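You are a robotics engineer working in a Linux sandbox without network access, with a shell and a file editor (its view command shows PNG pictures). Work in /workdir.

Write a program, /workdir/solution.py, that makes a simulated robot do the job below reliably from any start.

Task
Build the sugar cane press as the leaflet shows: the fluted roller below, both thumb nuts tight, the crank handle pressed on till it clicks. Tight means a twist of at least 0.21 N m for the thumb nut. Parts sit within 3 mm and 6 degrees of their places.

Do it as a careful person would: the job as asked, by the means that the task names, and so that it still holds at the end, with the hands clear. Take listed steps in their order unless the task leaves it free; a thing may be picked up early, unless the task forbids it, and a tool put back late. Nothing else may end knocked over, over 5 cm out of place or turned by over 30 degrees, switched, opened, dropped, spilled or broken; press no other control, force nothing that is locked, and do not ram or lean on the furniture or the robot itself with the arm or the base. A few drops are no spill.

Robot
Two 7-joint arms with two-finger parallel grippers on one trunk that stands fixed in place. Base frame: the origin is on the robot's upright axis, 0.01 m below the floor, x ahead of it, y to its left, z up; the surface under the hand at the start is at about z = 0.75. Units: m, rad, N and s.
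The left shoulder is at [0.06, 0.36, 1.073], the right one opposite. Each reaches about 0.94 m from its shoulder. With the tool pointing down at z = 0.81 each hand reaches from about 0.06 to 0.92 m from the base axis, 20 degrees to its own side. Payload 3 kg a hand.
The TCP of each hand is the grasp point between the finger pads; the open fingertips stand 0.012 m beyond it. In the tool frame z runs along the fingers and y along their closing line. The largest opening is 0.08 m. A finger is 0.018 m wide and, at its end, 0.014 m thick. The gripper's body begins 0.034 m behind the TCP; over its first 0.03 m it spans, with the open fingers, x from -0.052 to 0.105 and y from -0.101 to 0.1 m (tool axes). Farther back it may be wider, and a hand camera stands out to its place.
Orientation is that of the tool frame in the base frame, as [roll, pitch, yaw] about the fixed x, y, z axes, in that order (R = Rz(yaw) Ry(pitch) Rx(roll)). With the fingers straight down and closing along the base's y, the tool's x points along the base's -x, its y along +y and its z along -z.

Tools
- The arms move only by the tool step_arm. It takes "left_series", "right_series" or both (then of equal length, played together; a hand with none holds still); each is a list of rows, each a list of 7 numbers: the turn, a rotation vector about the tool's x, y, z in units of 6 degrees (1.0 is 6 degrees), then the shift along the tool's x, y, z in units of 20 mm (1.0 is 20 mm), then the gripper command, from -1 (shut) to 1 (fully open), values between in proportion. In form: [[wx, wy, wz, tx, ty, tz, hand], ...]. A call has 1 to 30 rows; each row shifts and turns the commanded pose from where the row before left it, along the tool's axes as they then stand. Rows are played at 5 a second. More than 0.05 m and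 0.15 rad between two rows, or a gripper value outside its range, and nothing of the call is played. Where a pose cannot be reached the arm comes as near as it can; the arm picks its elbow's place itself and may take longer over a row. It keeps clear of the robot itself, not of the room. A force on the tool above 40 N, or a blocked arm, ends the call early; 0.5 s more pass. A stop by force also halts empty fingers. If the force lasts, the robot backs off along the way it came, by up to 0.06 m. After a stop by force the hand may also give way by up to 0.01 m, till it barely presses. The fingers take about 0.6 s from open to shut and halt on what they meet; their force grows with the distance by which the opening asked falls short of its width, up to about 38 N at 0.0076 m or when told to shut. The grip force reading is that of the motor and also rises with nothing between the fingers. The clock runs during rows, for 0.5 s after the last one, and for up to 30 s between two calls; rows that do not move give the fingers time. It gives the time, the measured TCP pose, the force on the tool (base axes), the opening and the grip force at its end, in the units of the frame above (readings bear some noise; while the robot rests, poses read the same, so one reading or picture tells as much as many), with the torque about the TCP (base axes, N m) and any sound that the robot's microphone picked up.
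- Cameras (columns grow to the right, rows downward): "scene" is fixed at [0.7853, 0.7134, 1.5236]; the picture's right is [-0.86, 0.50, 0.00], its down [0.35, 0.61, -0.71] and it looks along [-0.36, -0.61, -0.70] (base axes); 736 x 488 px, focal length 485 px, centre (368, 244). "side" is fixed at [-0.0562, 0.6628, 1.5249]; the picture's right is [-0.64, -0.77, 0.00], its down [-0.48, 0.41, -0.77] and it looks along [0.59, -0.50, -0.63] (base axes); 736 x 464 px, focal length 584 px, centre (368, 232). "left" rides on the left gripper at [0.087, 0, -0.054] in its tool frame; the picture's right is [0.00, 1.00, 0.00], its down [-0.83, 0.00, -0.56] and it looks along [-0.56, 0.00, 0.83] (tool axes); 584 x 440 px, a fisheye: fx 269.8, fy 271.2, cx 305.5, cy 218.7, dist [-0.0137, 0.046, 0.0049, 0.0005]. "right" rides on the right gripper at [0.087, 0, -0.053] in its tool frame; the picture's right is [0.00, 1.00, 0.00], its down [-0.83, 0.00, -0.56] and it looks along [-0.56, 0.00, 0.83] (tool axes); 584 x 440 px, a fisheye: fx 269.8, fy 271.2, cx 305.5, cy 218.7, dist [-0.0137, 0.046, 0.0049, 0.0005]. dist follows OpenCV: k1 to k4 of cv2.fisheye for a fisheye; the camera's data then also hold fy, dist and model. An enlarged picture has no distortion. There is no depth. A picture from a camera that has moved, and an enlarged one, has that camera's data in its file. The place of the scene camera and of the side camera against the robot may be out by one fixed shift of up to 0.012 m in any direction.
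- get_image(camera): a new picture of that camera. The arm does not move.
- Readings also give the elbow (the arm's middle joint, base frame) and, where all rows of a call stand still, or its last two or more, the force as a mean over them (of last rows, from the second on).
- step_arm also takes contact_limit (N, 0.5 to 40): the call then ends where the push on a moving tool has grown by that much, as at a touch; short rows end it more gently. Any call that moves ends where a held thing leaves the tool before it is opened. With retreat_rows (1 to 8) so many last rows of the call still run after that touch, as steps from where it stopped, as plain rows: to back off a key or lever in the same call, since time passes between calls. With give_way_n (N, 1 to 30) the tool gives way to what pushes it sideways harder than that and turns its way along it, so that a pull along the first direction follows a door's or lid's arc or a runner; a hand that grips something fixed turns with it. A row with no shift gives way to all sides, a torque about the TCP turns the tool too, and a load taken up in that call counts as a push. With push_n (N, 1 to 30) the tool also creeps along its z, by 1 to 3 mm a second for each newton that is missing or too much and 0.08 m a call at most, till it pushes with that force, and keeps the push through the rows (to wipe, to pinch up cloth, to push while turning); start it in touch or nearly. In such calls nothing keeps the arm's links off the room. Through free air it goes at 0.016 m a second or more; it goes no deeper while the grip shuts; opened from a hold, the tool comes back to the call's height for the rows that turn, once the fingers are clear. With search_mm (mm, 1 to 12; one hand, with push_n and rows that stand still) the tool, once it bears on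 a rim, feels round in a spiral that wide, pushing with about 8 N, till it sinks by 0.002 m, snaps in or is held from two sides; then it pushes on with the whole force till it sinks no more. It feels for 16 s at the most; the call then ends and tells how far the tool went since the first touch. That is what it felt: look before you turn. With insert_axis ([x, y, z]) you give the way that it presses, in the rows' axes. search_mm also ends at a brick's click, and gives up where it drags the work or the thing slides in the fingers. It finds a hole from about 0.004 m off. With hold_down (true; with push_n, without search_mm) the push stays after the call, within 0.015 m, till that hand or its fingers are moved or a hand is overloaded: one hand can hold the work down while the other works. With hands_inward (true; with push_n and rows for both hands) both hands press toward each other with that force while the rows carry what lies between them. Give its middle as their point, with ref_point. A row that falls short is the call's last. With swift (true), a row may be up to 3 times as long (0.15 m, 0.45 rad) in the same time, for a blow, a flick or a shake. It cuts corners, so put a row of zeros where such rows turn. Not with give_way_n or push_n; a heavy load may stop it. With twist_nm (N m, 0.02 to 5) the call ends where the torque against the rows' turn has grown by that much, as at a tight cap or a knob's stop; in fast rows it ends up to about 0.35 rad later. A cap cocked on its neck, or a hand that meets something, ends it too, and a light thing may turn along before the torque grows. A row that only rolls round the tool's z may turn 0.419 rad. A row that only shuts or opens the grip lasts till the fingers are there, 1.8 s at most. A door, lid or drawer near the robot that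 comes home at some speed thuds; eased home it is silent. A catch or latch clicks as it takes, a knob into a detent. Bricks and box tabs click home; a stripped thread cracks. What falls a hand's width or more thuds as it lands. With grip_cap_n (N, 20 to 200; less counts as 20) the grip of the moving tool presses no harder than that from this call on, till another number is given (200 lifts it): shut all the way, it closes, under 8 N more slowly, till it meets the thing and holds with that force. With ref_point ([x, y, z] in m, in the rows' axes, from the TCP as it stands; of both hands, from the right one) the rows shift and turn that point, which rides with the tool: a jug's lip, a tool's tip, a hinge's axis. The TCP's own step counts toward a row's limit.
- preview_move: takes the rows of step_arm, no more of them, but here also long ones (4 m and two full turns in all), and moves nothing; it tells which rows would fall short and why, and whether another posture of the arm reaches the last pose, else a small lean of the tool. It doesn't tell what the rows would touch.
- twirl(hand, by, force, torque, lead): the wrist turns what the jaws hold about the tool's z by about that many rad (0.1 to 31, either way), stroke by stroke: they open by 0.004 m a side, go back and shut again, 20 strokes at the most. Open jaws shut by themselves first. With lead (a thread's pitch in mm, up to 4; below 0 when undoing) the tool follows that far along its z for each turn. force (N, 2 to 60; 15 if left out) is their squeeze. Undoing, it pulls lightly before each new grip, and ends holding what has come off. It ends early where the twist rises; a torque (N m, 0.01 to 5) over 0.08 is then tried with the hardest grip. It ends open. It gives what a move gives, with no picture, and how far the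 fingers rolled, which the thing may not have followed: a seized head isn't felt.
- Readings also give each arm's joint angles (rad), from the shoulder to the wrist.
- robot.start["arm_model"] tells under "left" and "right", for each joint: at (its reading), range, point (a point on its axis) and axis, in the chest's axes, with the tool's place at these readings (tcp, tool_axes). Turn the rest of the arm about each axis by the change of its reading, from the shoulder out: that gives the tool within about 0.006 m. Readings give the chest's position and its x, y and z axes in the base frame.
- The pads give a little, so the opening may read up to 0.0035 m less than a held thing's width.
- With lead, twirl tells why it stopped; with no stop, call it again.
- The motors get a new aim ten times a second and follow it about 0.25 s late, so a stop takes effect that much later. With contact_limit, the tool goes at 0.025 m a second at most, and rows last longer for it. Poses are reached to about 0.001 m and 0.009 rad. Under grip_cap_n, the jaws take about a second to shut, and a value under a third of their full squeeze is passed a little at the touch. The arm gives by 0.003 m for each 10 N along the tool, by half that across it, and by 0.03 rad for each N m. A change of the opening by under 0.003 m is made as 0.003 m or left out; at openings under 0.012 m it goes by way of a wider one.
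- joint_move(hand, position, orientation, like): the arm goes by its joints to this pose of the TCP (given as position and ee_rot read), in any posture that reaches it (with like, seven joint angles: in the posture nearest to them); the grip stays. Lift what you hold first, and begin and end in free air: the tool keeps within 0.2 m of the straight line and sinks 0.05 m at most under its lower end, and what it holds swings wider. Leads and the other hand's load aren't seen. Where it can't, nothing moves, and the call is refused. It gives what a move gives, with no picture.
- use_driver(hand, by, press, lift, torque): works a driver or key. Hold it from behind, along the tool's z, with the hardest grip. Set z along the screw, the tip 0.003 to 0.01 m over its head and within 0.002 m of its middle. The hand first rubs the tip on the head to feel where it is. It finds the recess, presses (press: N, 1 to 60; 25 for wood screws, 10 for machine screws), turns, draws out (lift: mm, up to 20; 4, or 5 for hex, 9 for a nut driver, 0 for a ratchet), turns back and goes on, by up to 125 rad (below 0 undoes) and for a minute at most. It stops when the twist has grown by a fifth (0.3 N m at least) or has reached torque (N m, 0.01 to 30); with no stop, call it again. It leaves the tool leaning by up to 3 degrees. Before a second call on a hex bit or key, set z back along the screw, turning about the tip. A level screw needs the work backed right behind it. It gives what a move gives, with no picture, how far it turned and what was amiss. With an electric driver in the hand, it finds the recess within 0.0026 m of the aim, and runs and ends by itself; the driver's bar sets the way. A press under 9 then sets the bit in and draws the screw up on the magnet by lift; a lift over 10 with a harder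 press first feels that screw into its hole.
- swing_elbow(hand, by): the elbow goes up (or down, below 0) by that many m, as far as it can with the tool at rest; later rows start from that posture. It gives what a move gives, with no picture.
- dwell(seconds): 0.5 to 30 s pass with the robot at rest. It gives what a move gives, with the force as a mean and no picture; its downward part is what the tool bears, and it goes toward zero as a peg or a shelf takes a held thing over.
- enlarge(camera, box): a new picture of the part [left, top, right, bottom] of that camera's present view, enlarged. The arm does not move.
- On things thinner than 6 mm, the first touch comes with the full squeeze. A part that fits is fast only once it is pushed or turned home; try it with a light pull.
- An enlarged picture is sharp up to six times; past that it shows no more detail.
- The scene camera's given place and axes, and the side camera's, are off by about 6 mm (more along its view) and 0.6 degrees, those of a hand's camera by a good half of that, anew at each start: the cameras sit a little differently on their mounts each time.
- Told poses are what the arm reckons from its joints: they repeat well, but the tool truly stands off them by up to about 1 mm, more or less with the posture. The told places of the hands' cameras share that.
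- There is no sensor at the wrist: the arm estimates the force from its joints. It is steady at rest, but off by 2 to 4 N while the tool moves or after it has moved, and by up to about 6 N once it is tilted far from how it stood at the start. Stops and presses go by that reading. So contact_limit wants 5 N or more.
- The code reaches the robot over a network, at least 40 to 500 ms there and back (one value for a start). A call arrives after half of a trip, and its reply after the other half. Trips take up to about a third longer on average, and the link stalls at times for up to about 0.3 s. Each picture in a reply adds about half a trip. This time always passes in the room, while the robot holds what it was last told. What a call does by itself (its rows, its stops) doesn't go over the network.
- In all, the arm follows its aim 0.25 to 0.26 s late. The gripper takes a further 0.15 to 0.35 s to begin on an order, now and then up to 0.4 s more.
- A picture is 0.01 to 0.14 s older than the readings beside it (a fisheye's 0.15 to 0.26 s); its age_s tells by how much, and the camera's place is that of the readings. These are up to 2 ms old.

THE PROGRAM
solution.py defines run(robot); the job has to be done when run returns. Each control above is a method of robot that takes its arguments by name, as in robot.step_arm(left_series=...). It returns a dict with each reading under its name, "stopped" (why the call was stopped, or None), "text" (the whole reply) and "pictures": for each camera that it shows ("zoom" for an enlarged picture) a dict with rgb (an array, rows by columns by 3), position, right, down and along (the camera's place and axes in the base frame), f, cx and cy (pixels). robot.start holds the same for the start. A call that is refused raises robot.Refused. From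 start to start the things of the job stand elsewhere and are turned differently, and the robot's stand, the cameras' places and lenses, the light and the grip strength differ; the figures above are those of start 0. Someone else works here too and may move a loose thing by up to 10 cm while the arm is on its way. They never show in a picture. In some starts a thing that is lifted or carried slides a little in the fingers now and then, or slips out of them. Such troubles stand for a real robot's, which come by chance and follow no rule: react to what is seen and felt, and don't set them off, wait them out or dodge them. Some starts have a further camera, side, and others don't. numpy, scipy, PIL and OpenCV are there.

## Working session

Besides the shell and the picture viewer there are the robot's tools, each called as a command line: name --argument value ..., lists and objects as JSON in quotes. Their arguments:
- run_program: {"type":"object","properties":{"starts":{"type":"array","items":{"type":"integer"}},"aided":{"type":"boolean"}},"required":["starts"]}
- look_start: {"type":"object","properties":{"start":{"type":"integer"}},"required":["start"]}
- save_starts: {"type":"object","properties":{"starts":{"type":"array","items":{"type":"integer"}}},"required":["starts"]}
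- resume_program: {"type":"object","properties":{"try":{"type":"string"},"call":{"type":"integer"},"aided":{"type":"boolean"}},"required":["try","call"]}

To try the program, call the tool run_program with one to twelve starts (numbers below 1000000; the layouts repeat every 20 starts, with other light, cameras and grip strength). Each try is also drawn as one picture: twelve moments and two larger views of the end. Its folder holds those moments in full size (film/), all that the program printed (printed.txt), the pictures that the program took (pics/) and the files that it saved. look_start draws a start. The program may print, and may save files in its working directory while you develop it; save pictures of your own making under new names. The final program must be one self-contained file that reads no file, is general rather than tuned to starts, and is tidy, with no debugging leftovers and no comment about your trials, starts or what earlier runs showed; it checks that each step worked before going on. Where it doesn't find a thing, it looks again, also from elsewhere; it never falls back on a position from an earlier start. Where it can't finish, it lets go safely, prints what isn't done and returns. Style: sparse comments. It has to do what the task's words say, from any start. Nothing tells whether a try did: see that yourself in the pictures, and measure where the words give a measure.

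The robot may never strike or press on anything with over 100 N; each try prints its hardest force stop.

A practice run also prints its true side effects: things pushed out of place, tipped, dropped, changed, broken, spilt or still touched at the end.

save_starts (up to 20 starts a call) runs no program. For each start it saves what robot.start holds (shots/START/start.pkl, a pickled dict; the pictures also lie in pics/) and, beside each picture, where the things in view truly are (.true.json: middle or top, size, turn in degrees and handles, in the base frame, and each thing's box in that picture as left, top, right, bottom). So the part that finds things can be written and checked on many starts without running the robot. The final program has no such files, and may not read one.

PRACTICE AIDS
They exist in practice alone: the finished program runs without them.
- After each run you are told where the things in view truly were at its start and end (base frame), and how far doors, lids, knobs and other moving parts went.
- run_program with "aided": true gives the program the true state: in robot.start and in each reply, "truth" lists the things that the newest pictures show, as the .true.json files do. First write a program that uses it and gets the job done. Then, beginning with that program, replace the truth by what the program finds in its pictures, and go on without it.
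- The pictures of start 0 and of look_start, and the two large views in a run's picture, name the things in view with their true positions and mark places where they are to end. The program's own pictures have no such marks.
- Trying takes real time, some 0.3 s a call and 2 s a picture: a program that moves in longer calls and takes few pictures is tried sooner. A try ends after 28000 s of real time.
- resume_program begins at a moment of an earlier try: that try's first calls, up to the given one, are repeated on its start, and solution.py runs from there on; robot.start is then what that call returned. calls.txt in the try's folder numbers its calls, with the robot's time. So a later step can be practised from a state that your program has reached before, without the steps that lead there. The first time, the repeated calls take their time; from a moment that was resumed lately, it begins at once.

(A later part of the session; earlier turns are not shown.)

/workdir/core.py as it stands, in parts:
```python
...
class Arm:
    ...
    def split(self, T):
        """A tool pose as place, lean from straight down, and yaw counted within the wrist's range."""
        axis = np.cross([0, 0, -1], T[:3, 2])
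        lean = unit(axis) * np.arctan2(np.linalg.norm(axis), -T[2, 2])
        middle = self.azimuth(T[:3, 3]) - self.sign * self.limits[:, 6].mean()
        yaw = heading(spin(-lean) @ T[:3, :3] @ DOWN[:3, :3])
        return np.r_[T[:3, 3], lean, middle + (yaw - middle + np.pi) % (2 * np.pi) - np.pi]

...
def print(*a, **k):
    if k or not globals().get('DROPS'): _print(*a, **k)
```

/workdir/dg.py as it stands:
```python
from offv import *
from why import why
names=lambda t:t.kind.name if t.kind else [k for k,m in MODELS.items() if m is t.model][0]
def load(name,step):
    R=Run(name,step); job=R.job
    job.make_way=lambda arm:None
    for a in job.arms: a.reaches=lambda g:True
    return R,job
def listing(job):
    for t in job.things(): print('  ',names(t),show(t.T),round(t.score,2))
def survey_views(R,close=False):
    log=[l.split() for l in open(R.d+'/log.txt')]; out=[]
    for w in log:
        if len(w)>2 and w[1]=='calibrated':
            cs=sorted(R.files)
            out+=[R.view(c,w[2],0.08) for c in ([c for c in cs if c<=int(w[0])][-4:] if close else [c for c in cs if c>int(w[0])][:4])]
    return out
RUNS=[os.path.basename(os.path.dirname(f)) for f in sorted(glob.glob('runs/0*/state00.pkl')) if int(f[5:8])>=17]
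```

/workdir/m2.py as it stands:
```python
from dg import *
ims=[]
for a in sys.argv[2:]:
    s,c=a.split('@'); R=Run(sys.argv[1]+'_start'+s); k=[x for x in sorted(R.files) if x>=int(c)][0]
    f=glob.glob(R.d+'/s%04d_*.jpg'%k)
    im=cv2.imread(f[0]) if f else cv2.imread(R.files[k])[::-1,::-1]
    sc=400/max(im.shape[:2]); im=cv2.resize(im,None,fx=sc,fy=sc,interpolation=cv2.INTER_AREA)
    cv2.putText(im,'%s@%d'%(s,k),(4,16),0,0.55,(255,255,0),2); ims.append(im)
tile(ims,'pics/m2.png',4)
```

```bash
cd /workdir && cat > lg.sh <<'EOF'
# lg.sh run start from to
grep -E "STEP|plan|SLID|SETBACK|CHAOS|TRUE|FAILED|guess|found|gone|ELBOW|PREVIEW|REFUSED|handover|hung|DONE|STOP step${5:+|$5}" runs/$1_start$2/log.txt | awk -v a=$3 -v b=$4 '$1>=a && $1<=b' | grep -v 'test drop' | sed -E 's/ +/ /g; s/000000000+[0-9]//' | cut -c1-140
EOF
for a in "161 53 227" "161 379 485" "163 109 194" "163 868 999" "165 893 999" "177 656 742" "177 819 999" "179 907 1046"; do echo "== $a"; bash lg.sh 032 $a; done
```

```text
== 161 53 227
 54 found juice pan [-128.4 400. -1. 0. -0. 151.9] 0.95
 54 found top bridge [117.1 145. 0.6 -0.1 -0. 18.3] 0.92
 54 found thumb nut [-145.1 -62.1 0.3 -0. 0. 8. ] 0.87
 54 found thumb nut [-111.6 112.9 -0.1 -0. -0. 4.6] 0.87
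 54 found fluted roller [ -61.4 -245.2 31.4 -0.1 0. 4.5] 0.77
 54 found short block [-133.9 52.9 0.7 -0. 0. 114.6] 0.75
 54 found tall block [-41.1 179.8 0.7 -0. 0. 76.2] 0.75
 54 found smooth roller [ 22.4 -238.6 30.7 -0.1 -0. 4.3] 0.74
 54 found feed plate [130.3 358.8 6.4 -0. -0. 157.1] 0.7
 54 found short block [-110.1 185.2 0.3 0. -0. 155. ] 0.67
 54 found crank handle [-199.3 -301.9 11.8 -0. 0. -17.1] 0.63
 54 found tall block [-195. 253.6 0.2 -0. 0. 93.2] 0.54
 54 gone tall block 0.52
 54 guess tall block 0.6 [-196.5 253.2 0.2 0.5 1.2 91.7]
 72 STEP 0 juice pan 145.8 250
 72 plan right cost 0.88 width 0.003 [369. 217. 752. 0. -0. 0. 57.] [ 458. -224. 762. 0. -0. 0. 85.]
 85 CHAOS 12 40 [-35.2 296. 15.8 -0.1 -0.3 -13.9]
 90 TRUE juice pan (-47, 317, 13) [-1. 27.] -101 tilt 0
 96 guess juice pan 0 False
 108 guess juice pan 0.55 [131.7 129.1 57.6 27.3 -22.8 106.3]
 117 found juice pan [-42.6 302.5 10.6 -2.3 3.9 170.1] 0.95
 117 plan right cost 0.90 width 0.003 [440. 93. 763. -3. -1. -0. 75.] [ 458. -224. 762. 0. -0. 0. 85.]
 131 in hand 0.6 0.88 0.89 [-3.64 0.06 2.28 -0.11 -2.69 -0.37] SLID
 142 STEP 1 fluted roller 303.8 475
 142 plan right cost 0.91 width 0.0474 [ 440. -465. 766. -0. 0. 0. 90.] [ 521. -226. 814. 0. -0. 0. 85.]
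 144 ELBOW right [0.112, -0.5669, 1.32]
 150 ELBOW right [0.1481, -0.5899, 1.2881]
 153 CHAOS 25 36 [ 77.6 -93.8 171.9 -0.1 -0. 2.9]
 158 TRUE fluted roller (172, -155, 23) [-5. 52.] -11 tilt 90
 164 guess fluted roller 0.76 [ 176.2 -137.7 22.4 -0.1 -4.3 -10.6]
 173 found fluted roller [ 175.7 -138. 22.5 1.6 11. -10.7] 0.79
 173 SETBACK the fluted roller can't be taken as it seems to lie
 182 guess fluted roller 0.69 [ 175.7 -137.9 22.2 1.1 4.1 -10.8]
 191 found fluted roller [ 175.6 -137.9 22.6 0.2 -3.2 -10.8] 0.72
 191 SETBACK the fluted roller can't be taken as it seems to lie
 200 guess fluted roller 0.57 [ 175.7 -137.8 22.5 0.1 -4.1 -10.8]
 209 found fluted roller [ 175.8 -137.9 22.7 -0.3 -6.9 -10.8] 0.67
 209 SETBACK the fluted roller can't be taken as it seems to lie
 218 guess fluted roller 0.49 [ 175.6 -137.9 22.6 3. 25.2 -10.6]
 227 found fluted roller [ 176. -138. 22.5 -0.5 -11.3 -10.8] 0.55
 227 SETBACK the fluted roller can't be taken as it seems to lie
 227 FAILED 1 the fluted roller can't be taken as it seems to lie
 227 STEP 2 tall block 543.4 1033
 227 plan left cost 0.32 width 0.022 [ 495. -35. 780. 13. -4. 0. -108.] [ 528. -153. 860. -1. -14. -0. -185.]
== 161 379 485
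 379 STEP 4 smooth roller 912.5 1553
 379 plan right cost 0.31 width 0.048 [ 524. -457. 765. 0. -0. 0. 90.] [ 522. -218. 867. 0. -0. 0. 85.]
 390 CHAOS 26 28 [ 11.3 -7.8 203.7 -0. 0.1 0.7]
 395 TRUE smooth roller (15, 19, 31) [-2. 65.] -51 tilt 90
 401 gone short block 0.54
 401 guess smooth roller 0.75 [ 14.5 19.6 30.5 -11.6 5.5 128.9]
 410 found smooth roller [ 14.5 19.6 31.4 -31.6 15.2 126.3] 0.82
 410 plan left stop cost 2.30 width 0.0596 [651. -82. 756. 0. -0. 0. 13.] [580. -2. 757. -0. -0. -0. -5.]
 428 SETBACK the smooth roller can't be taken as it seems to lie
 440 guess smooth roller 0.65 [ 14.5 19.5 31.3 -3.1 1.5 129.3]
 449 found smooth roller [ 14.2 19.2 31.9 -13.5 6.8 128.7] 0.71
 449 SETBACK the smooth roller can't be taken as it seems to lie
 458 guess smooth roller 0.58 [ 14.4 19.5 31.3 21.8 -10.5 127.8]
 467 found smooth roller [ 14.6 19.5 31.6 -14.8 7.3 128.6] 0.65
 467 SETBACK the smooth roller can't be taken as it seems to lie
 476 gone short block 0.55
 476 guess smooth roller 0.53 [ 176.6 -137.1 23.3 -36.9 5.1 164.9]
 485 found smooth roller [ 175.6 -138.3 22.8 -13.1 0.6 168.8] 0.61
 485 SETBACK the smooth roller can't be taken as it seems to lie
 485 FAILED 4 the smooth roller can't be taken as it seems to lie
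 485 STEP 5 short block 1216.1 2102
 485 plan left cost 0.10 width 0.022 [428. -23. 757. 3. 6. 0. -30.] [ 528. -153. 891. 1. 7. 0. -5.]
== 163 109 194
 109 STEP 1 fluted roller 192.1 255
 109 plan right cost 0.47 width 0.0474 [ 551. -494. 776. -0. 0. 0. 87.] [ 529. -234. 825. 0. -0. 0. 86.]
 111 ELBOW right [0.193, -0.5391, 1.312]
 120 CHAOS 27 29 [ 11.6 -7. 203.2 -0.2 -0.3 -0.3]
 125 TRUE fluted roller (37, -23, 58) [ 6. 110.] -15 tilt 78
 131 guess fluted roller 0.77 [ 36.1 -6.3 56. -13. 36.2 -2.9]
 140 found fluted roller [ 35.9 -6.1 55.3 -12.4 -1.7 1.7] 0.8
 140 SETBACK the fluted roller can't be taken as it seems to lie
 149 guess fluted roller 0.7 [ 35.8 -6.4 55.9 -12.7 -2. 1.6]
 158 found fluted roller [ 35.9 -6.3 55.1 -12.5 20.4 -0.8] 0.74
 158 SETBACK the fluted roller can't be taken as it seems to lie
 167 guess fluted roller 0.62 [ 35.9 -6.3 55.8 -12.8 13. -0.1]
 176 found fluted roller [ 35.9 -6.3 55.6 -12.7 4.5 0.9] 0.64
 176 SETBACK the fluted roller can't be taken as it seems to lie
 185 guess fluted roller 0.52 [ 35.9 -6.4 55.5 -12.9 -2. 1.6]
 194 found fluted roller [ 35.7 -6.3 56.1 -12.9 4. 0.9] 0.57
 194 SETBACK the fluted roller can't be taken as it seems to lie
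 194 FAILED 1 the fluted roller can't be taken as it seems to lie
 194 STEP 2 tall block 427.3 807
 194 plan left cost 0.32 width 0.022 [538. -67. 792. 14. 3. 0. -78.] [ 534. -162. 871. -1. -14. -0. -184.]
== 163 868 999
 868 STEP 11 crank handle 2255.1 3224
 868 plan right cost 0.75 width 0.024 [ 444. -642. 758. -0. 0. 0. 50.] [ 569. -375. 826. 0. -0. 0. 86.]
 882 CHAOS 15 22 [ -49.9 -175.2 38.8 -0.1 0. -0.1]
 887 TRUE crank handle (-42, -248, 12) [-1. 24.] -16 tilt 90
 893 guess crank handle 0.81 [ -56.2 -207.9 12.5 -0.6 2.1 -15.2]
 902 found crank handle [ -56. -207.8 12.4 0.5 0.8 -15.3] 0.85
 902 SETBACK the crank handle can't be taken as it seems to lie
 912 guess crank handle 0.72 [ -55.9 -207.7 12.9 0.3 1.7 -15.4]
 921 found crank handle [ -56.1 -207.9 12.4 0.4 0.4 -15.3] 0.74
 921 SETBACK the crank handle can't be taken as it seems to lie
 931 guess crank handle 0.63 [ -55.5 -207.7 11.7 0.4 0.2 -15.5]
 940 found crank handle [ -56. -207.7 12.3 0.6 0.7 -15.4] 0.66
 940 SETBACK the crank handle can't be taken as it seems to lie
 950 guess crank handle 0.58 [ -56.1 -207.7 13.3 0.6 1.7 -15.2]
 959 found crank handle [ -55.9 -207.8 12.1 0.5 0.4 -15.4] 0.57
 959 SETBACK the crank handle can't be taken as it seems to lie
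 959 FAILED 11 the crank handle can't be taken as it seems to lie
 962 DONE 2551.2 3646
== 165 893 999
 893 STEP 11 crank handle 2344.8 3044
 893 plan left stop cost 2.58 width 0.024 [ 345. -407. 761. -14. -0. -0. -88.] [ 276. -288. 762. 1. 14. 0. -183.]
 909 plan left cost 0.30 width 0.024 [ 274. -288. 760. 0. 0. 0. -183.] [ 540. -197. 827. -0. 0. 0. -93.]
 920 CHAOS 6 24 [-118.3 -167.2 26.7 0.1 -0.4 -67.7]
 922 SETBACK the left hand didn't arrive (out of reach)
 924 SETBACK the left hand didn't arrive (out of reach)
 926 SETBACK the left hand didn't arrive (out of reach)
 928 SETBACK the left hand didn't arrive (out of reach)
 928 FAILED 11 the left hand didn't arrive (out of reach)
== 177 656 742
 656 STEP 9 thumb nut 1774.7 2293
 656 plan right cost 0.95 width 0.0278 [ 632. -434. 754. -41. -22. -0. 111.] [ 486. -181. 916. 0. -0. 0. 84.]
 662 SETBACK no room to take the thumb nut this way
 665 plan right stop cost 2.81 width 0.0278 [ 637. -443. 756. -4. 5. 0. -64.] [397. 120. 755. -45. 5. 0. 84.]
 682 plan right cost 0.48 width 0.0278 [397. 115. 750. 0. 0. 0. 114.] [ 486. -181. 916. 0. -0. 0. 84.]
 685 SETBACK the thumb nut isn't where it was seen
 695 guess thumb nut 0.85 [-148.2 208.8 19.8 151.8 94.9 -1.5]
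 704 found thumb nut [-147.9 208.7 19.1 178.8 5.4 -1.1] 0.84
 704 SETBACK the thumb nut can't be taken as it seems to lie
 714 guess thumb nut 0.8 [-148.1 208.7 19.7 179.2 7.1 -1.7]
 723 found thumb nut [-148.2 208.4 19.4 -131. -123.1 -0. ] 0.74
 723 SETBACK the thumb nut can't be taken as it seems to lie
 733 guess thumb nut 0.71 [-148.2 208.6 19.5 21.6 -177.9 0.1]
 742 found thumb nut [-148.1 208.6 19.7 134.5 119. -0.6] 0.67
 742 SETBACK the thumb nut can't be taken as it seems to lie
 742 FAILED 9 the thumb nut can't be taken as it seems to lie
 742 STEP 10 feed plate 2023.6 2650
 742 plan right cost 0.72 width 0.005 [553. 259. 840. 0. -0. 0. 112.] [ 467. -114. 890. 0. -0. 0. 84.]
== 177 819 999
 819 STEP 11 crank handle 2237.2 2919
 819 plan left cost 0.39 width 0.024 [ 352. -361. 749. 0. 0. 0. -80.] [ 548. -268. 817. -0. 0. 0. -96.]
 820 PREVIEW left hand would fall short: row 6, 7 (row 6: the arm is stretched; short by 0.031 m and 0.035 rad; another posture of the arm r
 821 plan left stop cost 2.19 width 0.05 [ 351. -356. 751. 0. 0. 0. 10.] [ 397. -322. 751. 0. -0. 0. 24.]
 837 plan left cost 0.31 width 0.024 [ 399. -326. 749. -0. -0. -0. -66.] [ 548. -268. 817. -0. 0. 0. -96.]
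 838 PREVIEW left hand would fall short: row 7, 8 (row 7: the arm is stretched; short by 0.018 m and 0.052 rad; another posture of the arm r
 839 plan right cost 1.02 width 0.024 [ 399. -326. 749. 20. 9. 0. 114.] [ 548. -268. 817. 22. -2. 0. 84.]
 840 SETBACK the left hand didn't arrive (out of reach)
 841 plan left cost 0.31 width 0.024 [ 399. -326. 749. -0. -0. -0. -66.] [ 548. -268. 817. -0. 0. 0. -96.]
 842 PREVIEW left hand would fall short: row 7, 8 (row 7: the arm is stretched; short by 0.02 m and 0.07 rad; another posture of the arm rea
 843 plan right cost 1.02 width 0.024 [ 399. -326. 749. 20. 9. 0. 114.] [ 548. -268. 817. 22. -2. 0. 84.]
 844 SETBACK the left hand didn't arrive (out of reach)
 845 plan left cost 0.31 width 0.024 [ 399. -326. 749. -0. -0. -0. -66.] [ 548. -268. 817. -0. 0. 0. -96.]
 846 PREVIEW left hand would fall short: row 7, 8 (row 7: the arm is stretched; short by 0.02 m and 0.07 rad; another posture of the arm rea
 847 plan right cost 1.02 width 0.024 [ 399. -326. 749. 20. 9. 0. 114.] [ 548. -268. 817. 22. -2. 0. 84.]
 848 SETBACK the left hand didn't arrive (out of reach)
 849 plan left cost 0.31 width 0.024 [ 399. -326. 749. -0. -0. -0. -66.] [ 548. -268. 817. -0. 0. 0. -96.]
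 850 PREVIEW left hand would fall short: row 7, 8 (row 7: the arm is stretched; short by 0.02 m and 0.07 rad; another posture of the arm rea
 851 plan right cost 1.02 width 0.024 [ 399. -326. 749. 20. 9. 0. 114.] [ 548. -268. 817. 22. -2. 0. 84.]
 852 SETBACK the left hand didn't arrive (out of reach)
 853 plan left cost 0.31 width 0.024 [ 399. -326. 749. -0. -0. -0. -66.] [ 548. -268. 817. -0. 0. 0. -96.]
 854 PREVIEW left hand would fall short: row 7, 8 (row 7: the arm is stretched; short by 0.02 m and 0.07 rad; another posture of the arm rea
 855 plan right cost 1.02 width 0.024 [ 399. -326. 749. 20. 9. 0. 114.] [ 548. -268. 817. 22. -2. 0. 84.]
 856 SETBACK the left hand didn't arrive (out of reach)
 856 FAILED 11 the left hand didn't arrive (out of reach)
== 179 907 1046
 907 STEP 9 thumb nut 2249.1 3229
 907 plan right cost 1.17 width 0.0278 [ 313. -279. 755. -4. 22. 0. 191.] [ 464. -180. 921. 22. 0. 0. 91.]
 919 CHAOS 17 29 [ -64.4 -158.6 50. -5.5 -3.3 27.9]
 924 TRUE thumb nut (-46, -219, 9) [-1. 19.] -84 tilt 180
 924 TRUE thumb nut (20, 65, 175) [165. 185.] -176 tilt 0
 930 guess thumb nut 0.82 [ -47. -217.4 17.6 134.6 117.4 -2.7]
 939 found thumb nut [ -46.1 -216.9 18.4 -144. -105.4 2.6] 0.83
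 939 SETBACK the thumb nut can't be taken as it seems to lie
 949 guess thumb nut 0.71 [ -46.8 -217. 18.1 163.8 73.4 -1.2]
 970 guess thumb nut 0.63 [ -47.9 -216.7 19.1 169.7 59.4 3.5]
 979 found thumb nut [ -46.5 -216.8 18.9 -141.2 -110.4 1.1] 0.64
 979 SETBACK the thumb nut can't be taken as it seems to lie
 989 guess thumb nut 0.56 [ -46.7 -216.7 18.3 167.5 64.3 -3. ]
 998 found thumb nut [ -46.4 -216.4 18.6 -156.4 -88.6 4.3] 0.57
 998 SETBACK the thumb nut can't be taken as it seems to lie
1008 guess thumb nut 0.47 [ -46.7 -216.9 18.1 -144.2 -107.2 1.5]
1020 guess thumb nut 0.47 [ -47.2 -217. 18.9 -166.9 -67. 0.6]
1033 guess thumb nut 0.62 [51.1 1.4 64.1 53. 0.1 0.2]
1043 found thumb nut [177. 18.5 74.1 90. -1.4 -1.4] 0.63
1043 plan right stop cost 5.33 width 0.0202 [ 659. -103. 817. 0. -0. 0. -1.] [426. 265. 757. -0. -0. -0. 91.]
1046 SETBACK the thumb nut isn't where it was seen
1046 FAILED 9 the thumb nut isn't where it was seen
1046 STEP 10 feed plate 2653.6 3739
1046 plan right cost 0.72 width 0.005 [582. 167. 843. 0. -0. 0. 75.] [ 437. -115. 895. 0. 0. 0. 91.]
```

```bash
cd /workdir && for a in "161 485 700" "161 1128 1200" "167 133 260" "167 872 980" "169 853 1009" "179 112 285" "179 347 535"; do echo "== $a"; bash lg.sh 032 $a; done; grep -B6 -A3 "limit at" runs/032_start177/log.txt | cut -c1-170; python3 - <<'EOF'
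import glob,re,collections
C=collections.Counter()
for f in sorted(glob.glob('runs/0*/log.txt')):
    if f[5:8] in('030','032') or int(f[5:8])>21 and int(f[5:8])<30: continue
    for l in open(f):
        if ' STEP ' in l: k=l.split()[3]
        if 'STOP' in l and 'left the tool' in l: C[k]+=1
print(C)
EOF
```

```text
== 161 485 700
 485 found smooth roller [ 175.6 -138.3 22.8 -13.1 0.6 168.8] 0.61
 485 SETBACK the smooth roller can't be taken as it seems to lie
 485 FAILED 4 the smooth roller can't be taken as it seems to lie
 485 STEP 5 short block 1216.1 2102
 485 plan left cost 0.10 width 0.022 [428. -23. 757. 3. 6. 0. -30.] [ 528. -153. 891. 1. 7. 0. -5.]
 498 CHAOS 7 28 [-152.6 219.2 14.7 -0. -0.2 -24.5]
 503 TRUE short block (-134, 54, 11) [-1. 23.] 25 tilt 0
 503 TRUE short block (-136, 205, 11) [-1. 23.] -115 tilt 0
 509 gone short block 0.54
 509 guess short block 0.72 [-135. 203.5 -0.6 -0. -0. 155.4]
 518 found short block [-250.5 85. 26.6 -119.3 -124.6 34. ] 0.83
 518 plan left stop cost 5.89 width 0.038 [ 271. -112. 759. -9. -53. -0. -174.] [ 402. 54. 751. 2. 18. 0. -185.]
 521 SETBACK the short block isn't where it was seen
 531 plan left cost 0.34 width 0.022 [ 394. -153. 758. -7. -2. -0. -70.] [ 528. -153. 891. -1. -7. -0. -5.]
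 541 SETBACK the short block isn't where it was seen
 551 gone thumb nut 0.53
 551 guess short block 0.8 [-135.7 203.8 -1.1 -0. 0. 155.2]
 560 found short block [-135.1 204.1 -1. -0. 0. 155.4] 0.81
 560 plan left cost 0.14 width 0.022 [ 405. -3. 757. 3. 6. 0. -209.] [ 528. -153. 891. -1. -7. -0. -5.]
 587 STEP 6 short block 1479.6 2442
 602 guess short block 0.65 [-133.7 53.3 0.5 -0. -0. 114.8]
 611 found short block [-133.9 54.1 -0.8 0. 0. 115. ] 0.64
 611 plan left cost 0.33 width 0.022 [ 393. -152. 757. -7. -2. -0. -70.] [ 517. -282. 891. -1. -7. -0. -5.]
 624 SETBACK the short block isn't where it was seen
 634 gone thumb nut 0.54
 634 guess short block 0.64 [-133. 52. -0.5 -0. -0. 114.7]
 643 gone thumb nut 0.29
 643 found short block [-133.1 52.5 -0.3 -0. 0. 114.9] 0.68
 643 plan right cost 0.35 width 0.022 [ 394. -154. 758. -21. -8. -0. 110.] [ 517. -282. 891. 2. 22. 0. -5.]
 656 SETBACK the short block isn't where it was seen
 666 gone thumb nut 0.51
 666 guess short block 0.54 [-133.6 53.1 -0.3 0. 0. 115.1]
 675 found short block [-133.7 53.1 -0.8 0. 0. 114.8] 0.61
 675 plan left cost 0.33 width 0.022 [ 393. -153. 757. -7. -2. -0. -70.] [ 517. -282. 891. -1. -7. -0. -5.]
 688 SETBACK the short block isn't where it was seen
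 698 gone thumb nut 0.51
 698 guess short block 0.48 [-133.2 52. -0.5 -0. -0. 114.8]
== 161 1128 1200
1128 gone thumb nut 0.48
1128 guess short block 0.4 [-108.4 -35.1 72.3 133.3 84.4 -12. ]
1128 SETBACK no short block is in sight
1128 FAILED 6 no short block is in sight
1128 STEP 7 top bridge 3232.5 4752
1128 plan right cost 0.30 width 0.014 [581. -3. 757. -0. -0. -0. 85.] [ 522. -218. 914. 0. -0. 0. 85.]
1140 CHAOS 22 29 [ 0. 82.7 194.9 -0.1 0.2 0.2]
1145 TRUE top bridge (-11, 243, 14) [-14. 42.] 85 tilt 139
1151 gone thumb nut 0.2
1151 guess top bridge 0.91 [-20.7 245.1 22.6 6.5 139.6 -2.2]
1160 found top bridge [-20.3 244.4 23.8 6.5 139.3 -2.5] 0.95
1160 plan right stop cost 2.49 width 0.0278 [420. -94. 754. 3. 18. 0. -11.] [499. 226. 755. -16. -8. -0. 115.]
1176 SETBACK the top bridge can't be taken as it seems to lie
1186 guess top bridge 0.85 [-20.5 244.6 24.1 6.5 139.2 -2.5]
1195 found top bridge [-20.4 244.4 23.4 6.5 139.4 -2.5] 0.87
1195 SETBACK the top bridge can't be taken as it seems to lie
== 167 133 260
 133 STEP 1 fluted roller 293.5 374
 133 plan right cost 0.57 width 0.0474 [ 506. -402. 773. 0. 0. 0. 90.] [ 523. -134. 821. 0. 0. 0. 94.]
 141 ELBOW right [0.222, -0.528, 1.3021]
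 144 CHAOS 19 31 [110.1 -78.7 135.6 -0.5 -0.2 -2.3]
 149 TRUE fluted roller (193, -145, 24) [ 0. 47.] 15 tilt 90
 155 guess fluted roller 0.05 [ 9.5 -5.4 60.4 -6.4 -23.3 -94.2]
 164 guess fluted roller 0.33 [141.8 56.6 99.4 -0.7 7.9 1.6]
 176 guess fluted roller 0.36 [ 179.7 -212.7 46.2 -15.3 19.2 -169. ]
 189 guess fluted roller 0.14 [ 42.2 16.2 56.1 15.6 41.5 -171.2]
 202 guess fluted roller 0.32 [ 35.5 -7.3 36.4 47.6 15.5 171.3]
 215 guess fluted roller 0.28 [391.9 380. 25.9 5.7 -14.9 6.3]
 228 guess fluted roller 0.28 [ 49.9 -79.3 52.5 -18.3 7.3 177.2]
 241 guess fluted roller 0.23 [-261.6 277.5 27.6 26.2 -12.1 175.3]
 255 guess fluted roller 0.11 [ -54.4 -260.7 70.8 -0.8 -11.9 175.8]
== 167 872 980
 872 STEP 7 top bridge 2646.4 4193
 872 plan right cost 0.68 width 0.014 [570. 121. 765. 0. 14. 0. -1.] [ 523. -126. 922. -14. -1. -0. 94.]
 886 CHAOS 25 30 [ 0.2 53.3 192.4 3.1 -1.8 -22. ]
 891 TRUE top bridge (30, 100, 81) [ 0. 162.] -101 tilt 80
 897 guess top bridge 0 False
 906 guess top bridge 0.38 [ 153.5 0.4 124.9 -160. -9.8 -38.9]
 918 guess top bridge 0.4 [ -3.7 -275.2 111.9 -117.1 -111.5 13.4]
 931 guess top bridge 0 False
 944 guess top bridge 0.39 [ 44.9 -21. 63.1 148. -4.1 -2.6]
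 957 guess top bridge 0.45 [ 385.3 418.1 26.8 -165.5 -5.6 -50.4]
 970 guess top bridge 0 False
== 169 853 1009
 853 STEP 11 crank handle 2166.0 3192
 853 plan right cost 0.60 width 0.024 [ 506. -602. 748. -0. 0. 0. 94.] [ 708. -367. 816. 0. 0. 0. 93.]
 864 CHAOS 6 25 [-172.6 -274.8 24.9 -0. 0.1 0.3]
 869 TRUE crank handle (-152, -324, 12) [-0. 25.] 8 tilt 90
 875 guess crank handle 0.84 [-183.5 -292.9 13.7 1.5 1. 7.7]
 884 found crank handle [-183.4 -292.9 12.1 -0.9 1.4 7.6] 0.83
 884 plan right cost 0.65 width 0.024 [ 543. -568. 748. -1. 1. 0. 101.] [ 708. -367. 816. 0. 0. 0. 93.]
 929 SETBACK the crank handle doesn't go in
 939 plan right cost 0.71 width 0.024 [ 542. -568. 747. -1. 1. 0. -79.] [ 708. -367. 816. -0. -0. -0. -87.]
 950 STOP step_arm stopped in row 5 (right hand): the held thing left the tool; the commanded pose is now the measured one
 950 SETBACK the right hand didn't arrive (stopped in row 5 (right hand): the held thing left the tool; the commanded pose is now the measur
 960 guess crank handle 0.83 [-167. -283.1 11.2 -1.9 1.5 5.3]
 969 found crank handle [-166.5 -283.2 10.3 -0.5 -0.1 4.9] 0.79
 969 plan right cost 0.65 width 0.024 [ 557. -560. 747. -0. -0. -0. 98.] [ 708. -367. 816. 0. 0. 0. 93.]
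1006 hung 0.79 [-0.95 0.91 -0.41 -0.01 0.28 -0.07]
1009 DONE 2467.9 3525
== 179 112 285
 112 STEP 1 fluted roller 226.2 323
 112 plan right cost 0.84 width 0.0474 [ 450. -394. 773. 0. 0. 0. 100.] [ 483. -122. 821. 0. 0. 0. 91.]
 126 CHAOS 18 31 [101.1 -91.1 137.6 0.4 -0. 1.6]
 131 TRUE fluted roller (150, -152, 24) [-8. 54.] 173 tilt 90
 137 gone thumb nut 0.2
 137 guess fluted roller 0.76 [ 151.3 -134.9 22.6 0. 6.4 -7.7]
 146 gone thumb nut 0.16
 146 found fluted roller [ 151.5 -134.8 23.2 1.7 15.4 -7.4] 0.84
 146 found thumb nut [ 212.9 -218.8 -0.7 -0. -0. -1.2] 0.94
 146 plan right stop cost 2.42 width 0.0278 [ 695. -332. 759. -0. -0. -0. 30.] [400. 200. 759. -0. -0. -0. 121.]
 163 plan right stop cost 2.29 width 0.048 [ 530. -371. 773. 0. 0. 0. 100.] [315. 303. 765. 0. 0. 0. 91.]
 180 SETBACK the fluted roller can't be taken as it seems to lie
 190 guess fluted roller 0.67 [ 151.2 -134.8 23.2 0.9 6.2 -7.5]
 199 found fluted roller [ 151.4 -134.8 23.9 2.2 22.8 -7.2] 0.76
 199 SETBACK the fluted roller can't be taken as it seems to lie
 208 guess fluted roller 0.6 [ 151.2 -134.4 23.5 0.7 -1. -7.5]
 217 found fluted roller [ 151.5 -134.8 23.9 0.3 -0. -7.6] 0.69
 217 plan right stop cost 4.65 width 0.0474 [ 632. -276. 765. 35. -17. 0. 88.] [ 689. -501. 765. 36. 1. 0. 91.]
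 219 ELBOW right [0.2029, -0.61, 1.2279]
 227 STOP step_arm stopped in row 6 (right hand): the held thing left the tool; the commanded pose is now the measured one
 227 SETBACK the right hand didn't arrive (stopped in row 6 (right hand): the held thing left the tool; the commanded pose is now the measur
 237 guess fluted roller 0.54 [ 165.3 -154.6 21.8 0.5 2.2 -4.4]
 246 found fluted roller [ 165.5 -153.9 23.1 1.8 28.6 -4.1] 0.65
 246 plan right stop cost 3.22 width 0.0474 [ 649. -295. 764. 13. -2. 0. 87.] [ 715. -485. 765. 6. 10. 0. 151.]
 262 plan right cost 0.28 width 0.0474 [ 696. -475. 765. 0. 0. 0. 151.] [ 483. -122. 821. 0. 0. 0. 91.]
 285 STEP 2 tall block 697.2 1206
 285 plan left cost 0.40 width 0.022 [308. -55. 787. -1. 14. 0. 4.] [ 481. -49. 867. 0. -14. 0. -179.]
== 179 347 535
 347 STEP 3 tall block 834.0 1424
 347 plan left stop cost 5.59 width 0.038 [ 323. -183. 761. 0. -1. 0. -109.] [ 336. -140. 761. -0. -0. -0. -59.]
 366 plan right stop cost 3.28 width 0.038 [ 324. -120. 758. -39. -23. -0. 121.] [324. 30. 789. -39. 22. 0. 241.]
 380 STOP step_arm stopped in row 14 (right hand): the held thing left the tool; the commanded pose is now the measured one
 380 SETBACK the right hand didn't arrive (stopped in row 14 (right hand): the held thing left the tool; the commanded pose is now the measu
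 390 guess tall block 0.84 [-168.5 21.7 11.4 73.2 62.7 62.7]
 399 found tall block [-167.6 21.8 10.2 72.5 62.1 62.7] 0.79
 399 plan left stop cost 3.38 width 0.038 [ 317. -96. 757. -7. -45. -0. -188.] [ 344. 50. 789. -39. 22. 0. -119.]
 413 PREVIEW left hand would fall short: row 9, 10, 11, 12, 13, 14 (row 9: joint 3, 6 at its end (1 is at the shoulder); short by 0.006 m an
 414 PREVIEW left hand would fall short: row 12, 13, 14, 15, 16 (row 12: joint 3, 6 at its end (1 is at the shoulder); short by 0.007 m and 
 415 PREVIEW left hand would fall short: row 9, 10, 11, 12, 13, 14, 15 (row 9: joint 3, 6 at its end (1 is at the shoulder); short by 0.016 
 416 PREVIEW left hand would fall short: row 13, 14, 15, 16, 17 (row 13: joint 3, 6 at its end (1 is at the shoulder); short by 0.012 m and 
 418 SETBACK the left hand didn't arrive (out of reach)
 428 plan right stop cost 3.48 width 0.038 [314. -96. 757. -6. -45. -0. 172.] [344. 50. 789. -39. 22. 0. 241.]
 429 PREVIEW right hand would fall short: row 3, 4, 5, 6, 7, 8, 9, 10, 11 (row 3: the arm would meet the robot's body; short by 0.062 m and 
 430 PREVIEW right hand would fall short: row 3, 4, 5, 6 (row 3: the arm would meet the robot's body; short by 0.062 m and 0.384 rad; anothe
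 430 plan left stop cost 5.73 width 0.038 [338. -99. 761. 2. 17. 0. -8.] [528. 349. 761. -16. 9. 0. 61.]
 447 plan left stop cost 3.18 width 0.038 [ 528. 349. 761. -31. 17. 0. -119.] [ 510. 317. 766. 47. -26. 0. -119.]
 449 ELBOW left [0.2281, 0.5857, 1.2387]
 463 plan left cost 0.32 width 0.022 [515. 326. 787. 7. 12. 0. -29.] [ 484. -179. 867. -0. 14. 0. 1.]
 474 CHAOS 9 47 [-28.5 338.9 34.1 -0. -0.5 -24.8]
 479 TRUE tall block (-54, 393, 18) [-1. 37.] -105 tilt 90
 479 TRUE tall block (0, 65, 106) [ 79. 132.] 90 tilt 0
 485 guess tall block 0.86 [ -28.6 386.2 19.8 -119. 16.1 119. ]
 494 found tall block [-79.5 400.5 19.3 12.1 89.4 -12.1] 0.9
 494 plan left stop cost 2.94 width 0.022 [ 422. 278. 770. 9. 35. 0. -194.] [644. 343. 766. 26. 47. 0. -29.]
 511 plan left cost 0.32 width 0.022 [635. 348. 787. 7. 12. 0. -29.] [ 484. -179. 867. -0. 14. 0. 1.]
 535 STEP 4 smooth roller 1270.6 2085
 535 plan right cost 0.00 width 0.048 [315. 302. 765. 0. 0. 0. 91.] [ 483. -114. 874. 0. 0. 0. 91.]
 317   carry 28 [38, 43, 48, 66, 65, 60, 50, 46, 40, 56]
 319   in hand 0.89 0.88 0.88 [ 0.12  0.08 -0.2   0.01  0.1  -0.07] 
 321   put down [-0.4   0.21  0.6   0.05 -0.05  0.28]
 323   plan right  cost 0.32 width 0.022 [476. 106. 782. -14.   1.   0.  84.] [ 506. -183.  862.    1.   14.    0.   -6.]
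 329   sighted 0.89 [-0.74  0.04  0.38  0.   -0.    0.26]
 331   sighted 0.92 [ 0.14  0.02 -0.21  0.   -0.   -0.1 ]
 335 STOP step_arm stopped in row 1 (right hand): the force on the tool passed its limit at 40 N (the readings are from after the stop); the commanded pose is now the mea
 335   gripped [-0.86  0.55  0.26  0.54  0.03 -0.23] width 21.8 43.4
 336   carry 26 [62, 63, 160, 154, 161, 164, 177, 242, 242]
 340   in hand 0.81 0.81 0.81 [ 0.18  0.08  0.06 -0.2   0.02  0.32] 
Counter({'short': 8, 'tall': 5, 'top': 4, 'thumb': 4, 'feed': 2, 'fluted': 1, 'crank': 1})
```

```bash
cd /workdir && awk '$1>=611 && $1<=624' runs/032_start161/log.txt | cut -c1-150; awk '$1>=884 && $1<=929' runs/032_start169/log.txt | cut -c1-150;  awk '$1>=640 && $1<=685' runs/032_start177/log.txt | cut -c1-150; grep -E 'found thumb|gone thumb' runs/032_start177/log.txt | head -8; ls runs/032_start163/state*|tail -12 | tr '\n' ' '; python3 m2.py 032 161@512 161@616 161@618 177@662 177@668 177@670 177@678 177@685 167@149 167@152 167@155 163@896
```

```text
 611   found short block [-133.9   54.1   -0.8    0.     0.   115. ] 0.64
 611   plan left  cost 0.33 width 0.022 [ 393. -152.  757.   -7.   -2.   -0.  -70.] [ 517. -282.  891.   -1.   -7.   -0.   -5.]
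 617   sighted 0.84 [ 0.11  0.18  1.17 -0.    0.   -0.02]
 619   sighted 0.89 [ 0.07  0.17  0.   -0.    0.    0.04]
 622   gripped [ 0.37 -0.29 14.75 -0.02  0.08  0.02] width 37.9 0.0
 624 SETBACK the short block isn't where it was seen
 884   found crank handle [-183.4 -292.9   12.1   -0.9    1.4    7.6] 0.83
 884   plan right  cost 0.65 width 0.024 [ 543. -568.  748.   -1.    1.    0.  101.] [ 708. -367.  816.    0.    0.    0.   93.]
 887   sighted 0.71 [-0.91  0.59 -0.94 -0.   -0.01  0.13]
 889   sighted 0.73 [ 0.07  0.02  0.4   0.   -0.   -0.03]
 893   gripped [-0.45 -0.38 -0.36 -0.04  0.08 -0.27] width 22.7 44.2
 894   carry 21 [28, 28, 28, 28, 28, 50, 111]
 897   in hand 0.48 0.42 0.44 [ 0.37 -0.02 -0.03  0.01  0.13  0.29] 
 897   frame 0.71 [-0.12  1.04 -0.67  0.   -0.01  0.  ]
 901   in hand 0.44 0.43 0.5 [ 0.45 -0.72 -0.01  0.02  0.31  0.08] 
 901   frame 0.81 [ 0.64  0.4  -0.24 -0.01  0.02  0.06]
 904   settled [  0.  -20.5  -0.1   0.2  -0.   -0. ] [2.4 0.1 1.4]
 905   lowered [ -0.3 -15.    0.    0.2  -0.   -0. ] [ 1.1 -0.7  1. ] wanted 0
 908   in hand 0.46 0.42 0.42 [ 0.08  0.54  0.12  0.06 -0.09 -0.35] 
 908   frame 0.82 [ 0.25  0.75 -0.28 -0.02  0.03  0.06]
 912   settled [  0.1 -20.   -0.1   0.2   0.3  -0.1] [ 1.7 -0.3  1. ]
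 913   lowered [ -0.3 -15.3  -0.2  -0.1   0.1   0.2] [ 2.5 -1.2  0.6] wanted 0
 916   in hand 0.47 0.42 0.43 [ 0.21  0.29  0.21  0.   -0.11 -0.04] 
 916   frame 0.82 [ 0.38  0.62 -0.48 -0.02  0.04  0.05]
 921   settled [ -0.3 -19.9   0.7   0.1   0.    0.3] [ 2.1 -0.1 -0.6]
 922   lowered [  0.  -15.3   0.3   0.1   0.1   0.3] [ 1.7 -1.   0.7] wanted 0
 925   in hand 0.4 0.41 0.45 [ 0.12 -0.21 -0.2   0.15  0.23 -0.03] 
 925   frame 0.78 [ 0.42  0.66 -0.25 -0.01  0.02  0.06]
 927   settled [ -0.1 -19.8  -1.   -0.1  -0.1  -0.3] [ 1.2 -2.1  0.5]
 928   lowered [  0.1 -15.5  -1.4  -0.1  -0.2  -0.2] [ 2.  -2.7  0.6] wanted 0
 929 SETBACK the crank handle doesn't go in
 645   settle tries 6 0.38
 647   twirl 0.25 13.998 6 [-0.01 -0.16 19.32] [-2.08  0.41 -1.55]
 649   twirl 0.25 13.998 6 [-0.11  0.14 15.72] [-1.27  0.23 -1.13]
 651 STOP twirl the twist at the wrist rose to the torque asked for
 651   twirl 0.25 9.617 5 [-0.51 -0.66 14.72] [-1.33 -1.2  -0.25]
 653 STOP twirl the twist at the wrist rose to the torque asked for
 653   twirl 0.36 0.017 2 [-0.11 -0.16 14.72] [-0.55  0.59 -1.3 ]
 656   seated 0.89 [ 0.2  0.1 -0.   0.   0.   0. ] high 0.69 [-0.   0.1  1.5 -0.  -0.   0. ]
 656 STEP 9 thumb nut 1774.7 2293
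 656   plan right  cost 0.95 width 0.027800000000000002 [ 632. -434.  754.  -41.  -22.   -0.  111.] [ 486. -181.  916.    0.   -0.    0.   84.]
 660   sighted 0.49 [ 3.12 -9.45 -2.04 -0.   -0.   -0.04]
 662   sighted 0.48 [ 0.39  0.28 -0.93 -0.    0.   -4.98]
 662 SETBACK no room to take the thumb nut this way
 665   plan right stop cost 2.81 width 0.027800000000000002 [ 637. -443.  756.   -4.    5.    0.  -64.] [397. 120. 755. -45.   5.   0.  84.]
 668   sighted 0.86 [ -1.06   2.51  -2.59   0.     0.   -13.85]
 670   sighted 1.0 [-0.17 -0.27 -0.42 -0.   -0.    1.4 ]
 674   gripped [-0.38  0.14  0.99 -0.29 -0.06  0.16] width 27.0 42.9
 675   carry 50 [37, 37, 60, 61, 50, 50, 141, 159, 158, 37, 37, 38, 61, 38, 37, 36, 35]
 678   in hand 0.66 0.64 0.65 [ 0.48  0.15  0.37  0.   -0.06  0.02] 
 680   put down [ 0.48 -0.66  4.38 -0.17  0.05  0.14]
 682   plan right  cost 0.48 width 0.027800000000000002 [397. 115. 750.   0.   0.   0. 114.] [ 486. -181.  916.    0.   -0.    0.   84.]
 685   sighted 0.23 [-9.21 -9.62  0.78 -0.    0.   -0.08]
 685 SETBACK the thumb nut isn't where it was seen
  53   found thumb nut [ 131.3 -152.6    0.3   -0.    -0.     5.3] 0.94
  53   found thumb nut [-153.9   38.1    0.    -0.    -0.     3.7] 0.93
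 375   gone thumb nut 0.2
 384   gone thumb nut 0.14
 384   found thumb nut [ 156.3 -308.9    9.2  -12.8  -51.4  -95.4] 0.99
 490   gone thumb nut 0.48
 613   found thumb nut [-116.5  168.8   -0.3   -0.     0.     5.9] 1.01
 704   found thumb nut [-147.9  208.7   19.1  178.8    5.4   -1.1] 0.84
runs/032_start163/state09.pkl runs/032_start163/state10.pkl runs/032_start163/state1002.pkl runs/032_start163/state1021.pkl runs/032_start163/state1040.pkl runs/032_start163/state1059.pkl runs/032_start163/state11.pkl runs/032_start163/state12.pkl runs/032_start163/state240.pkl runs/032_start163/state258.pkl runs/032_start163/state276.pkl runs/032_start163/state294.pkl 
```

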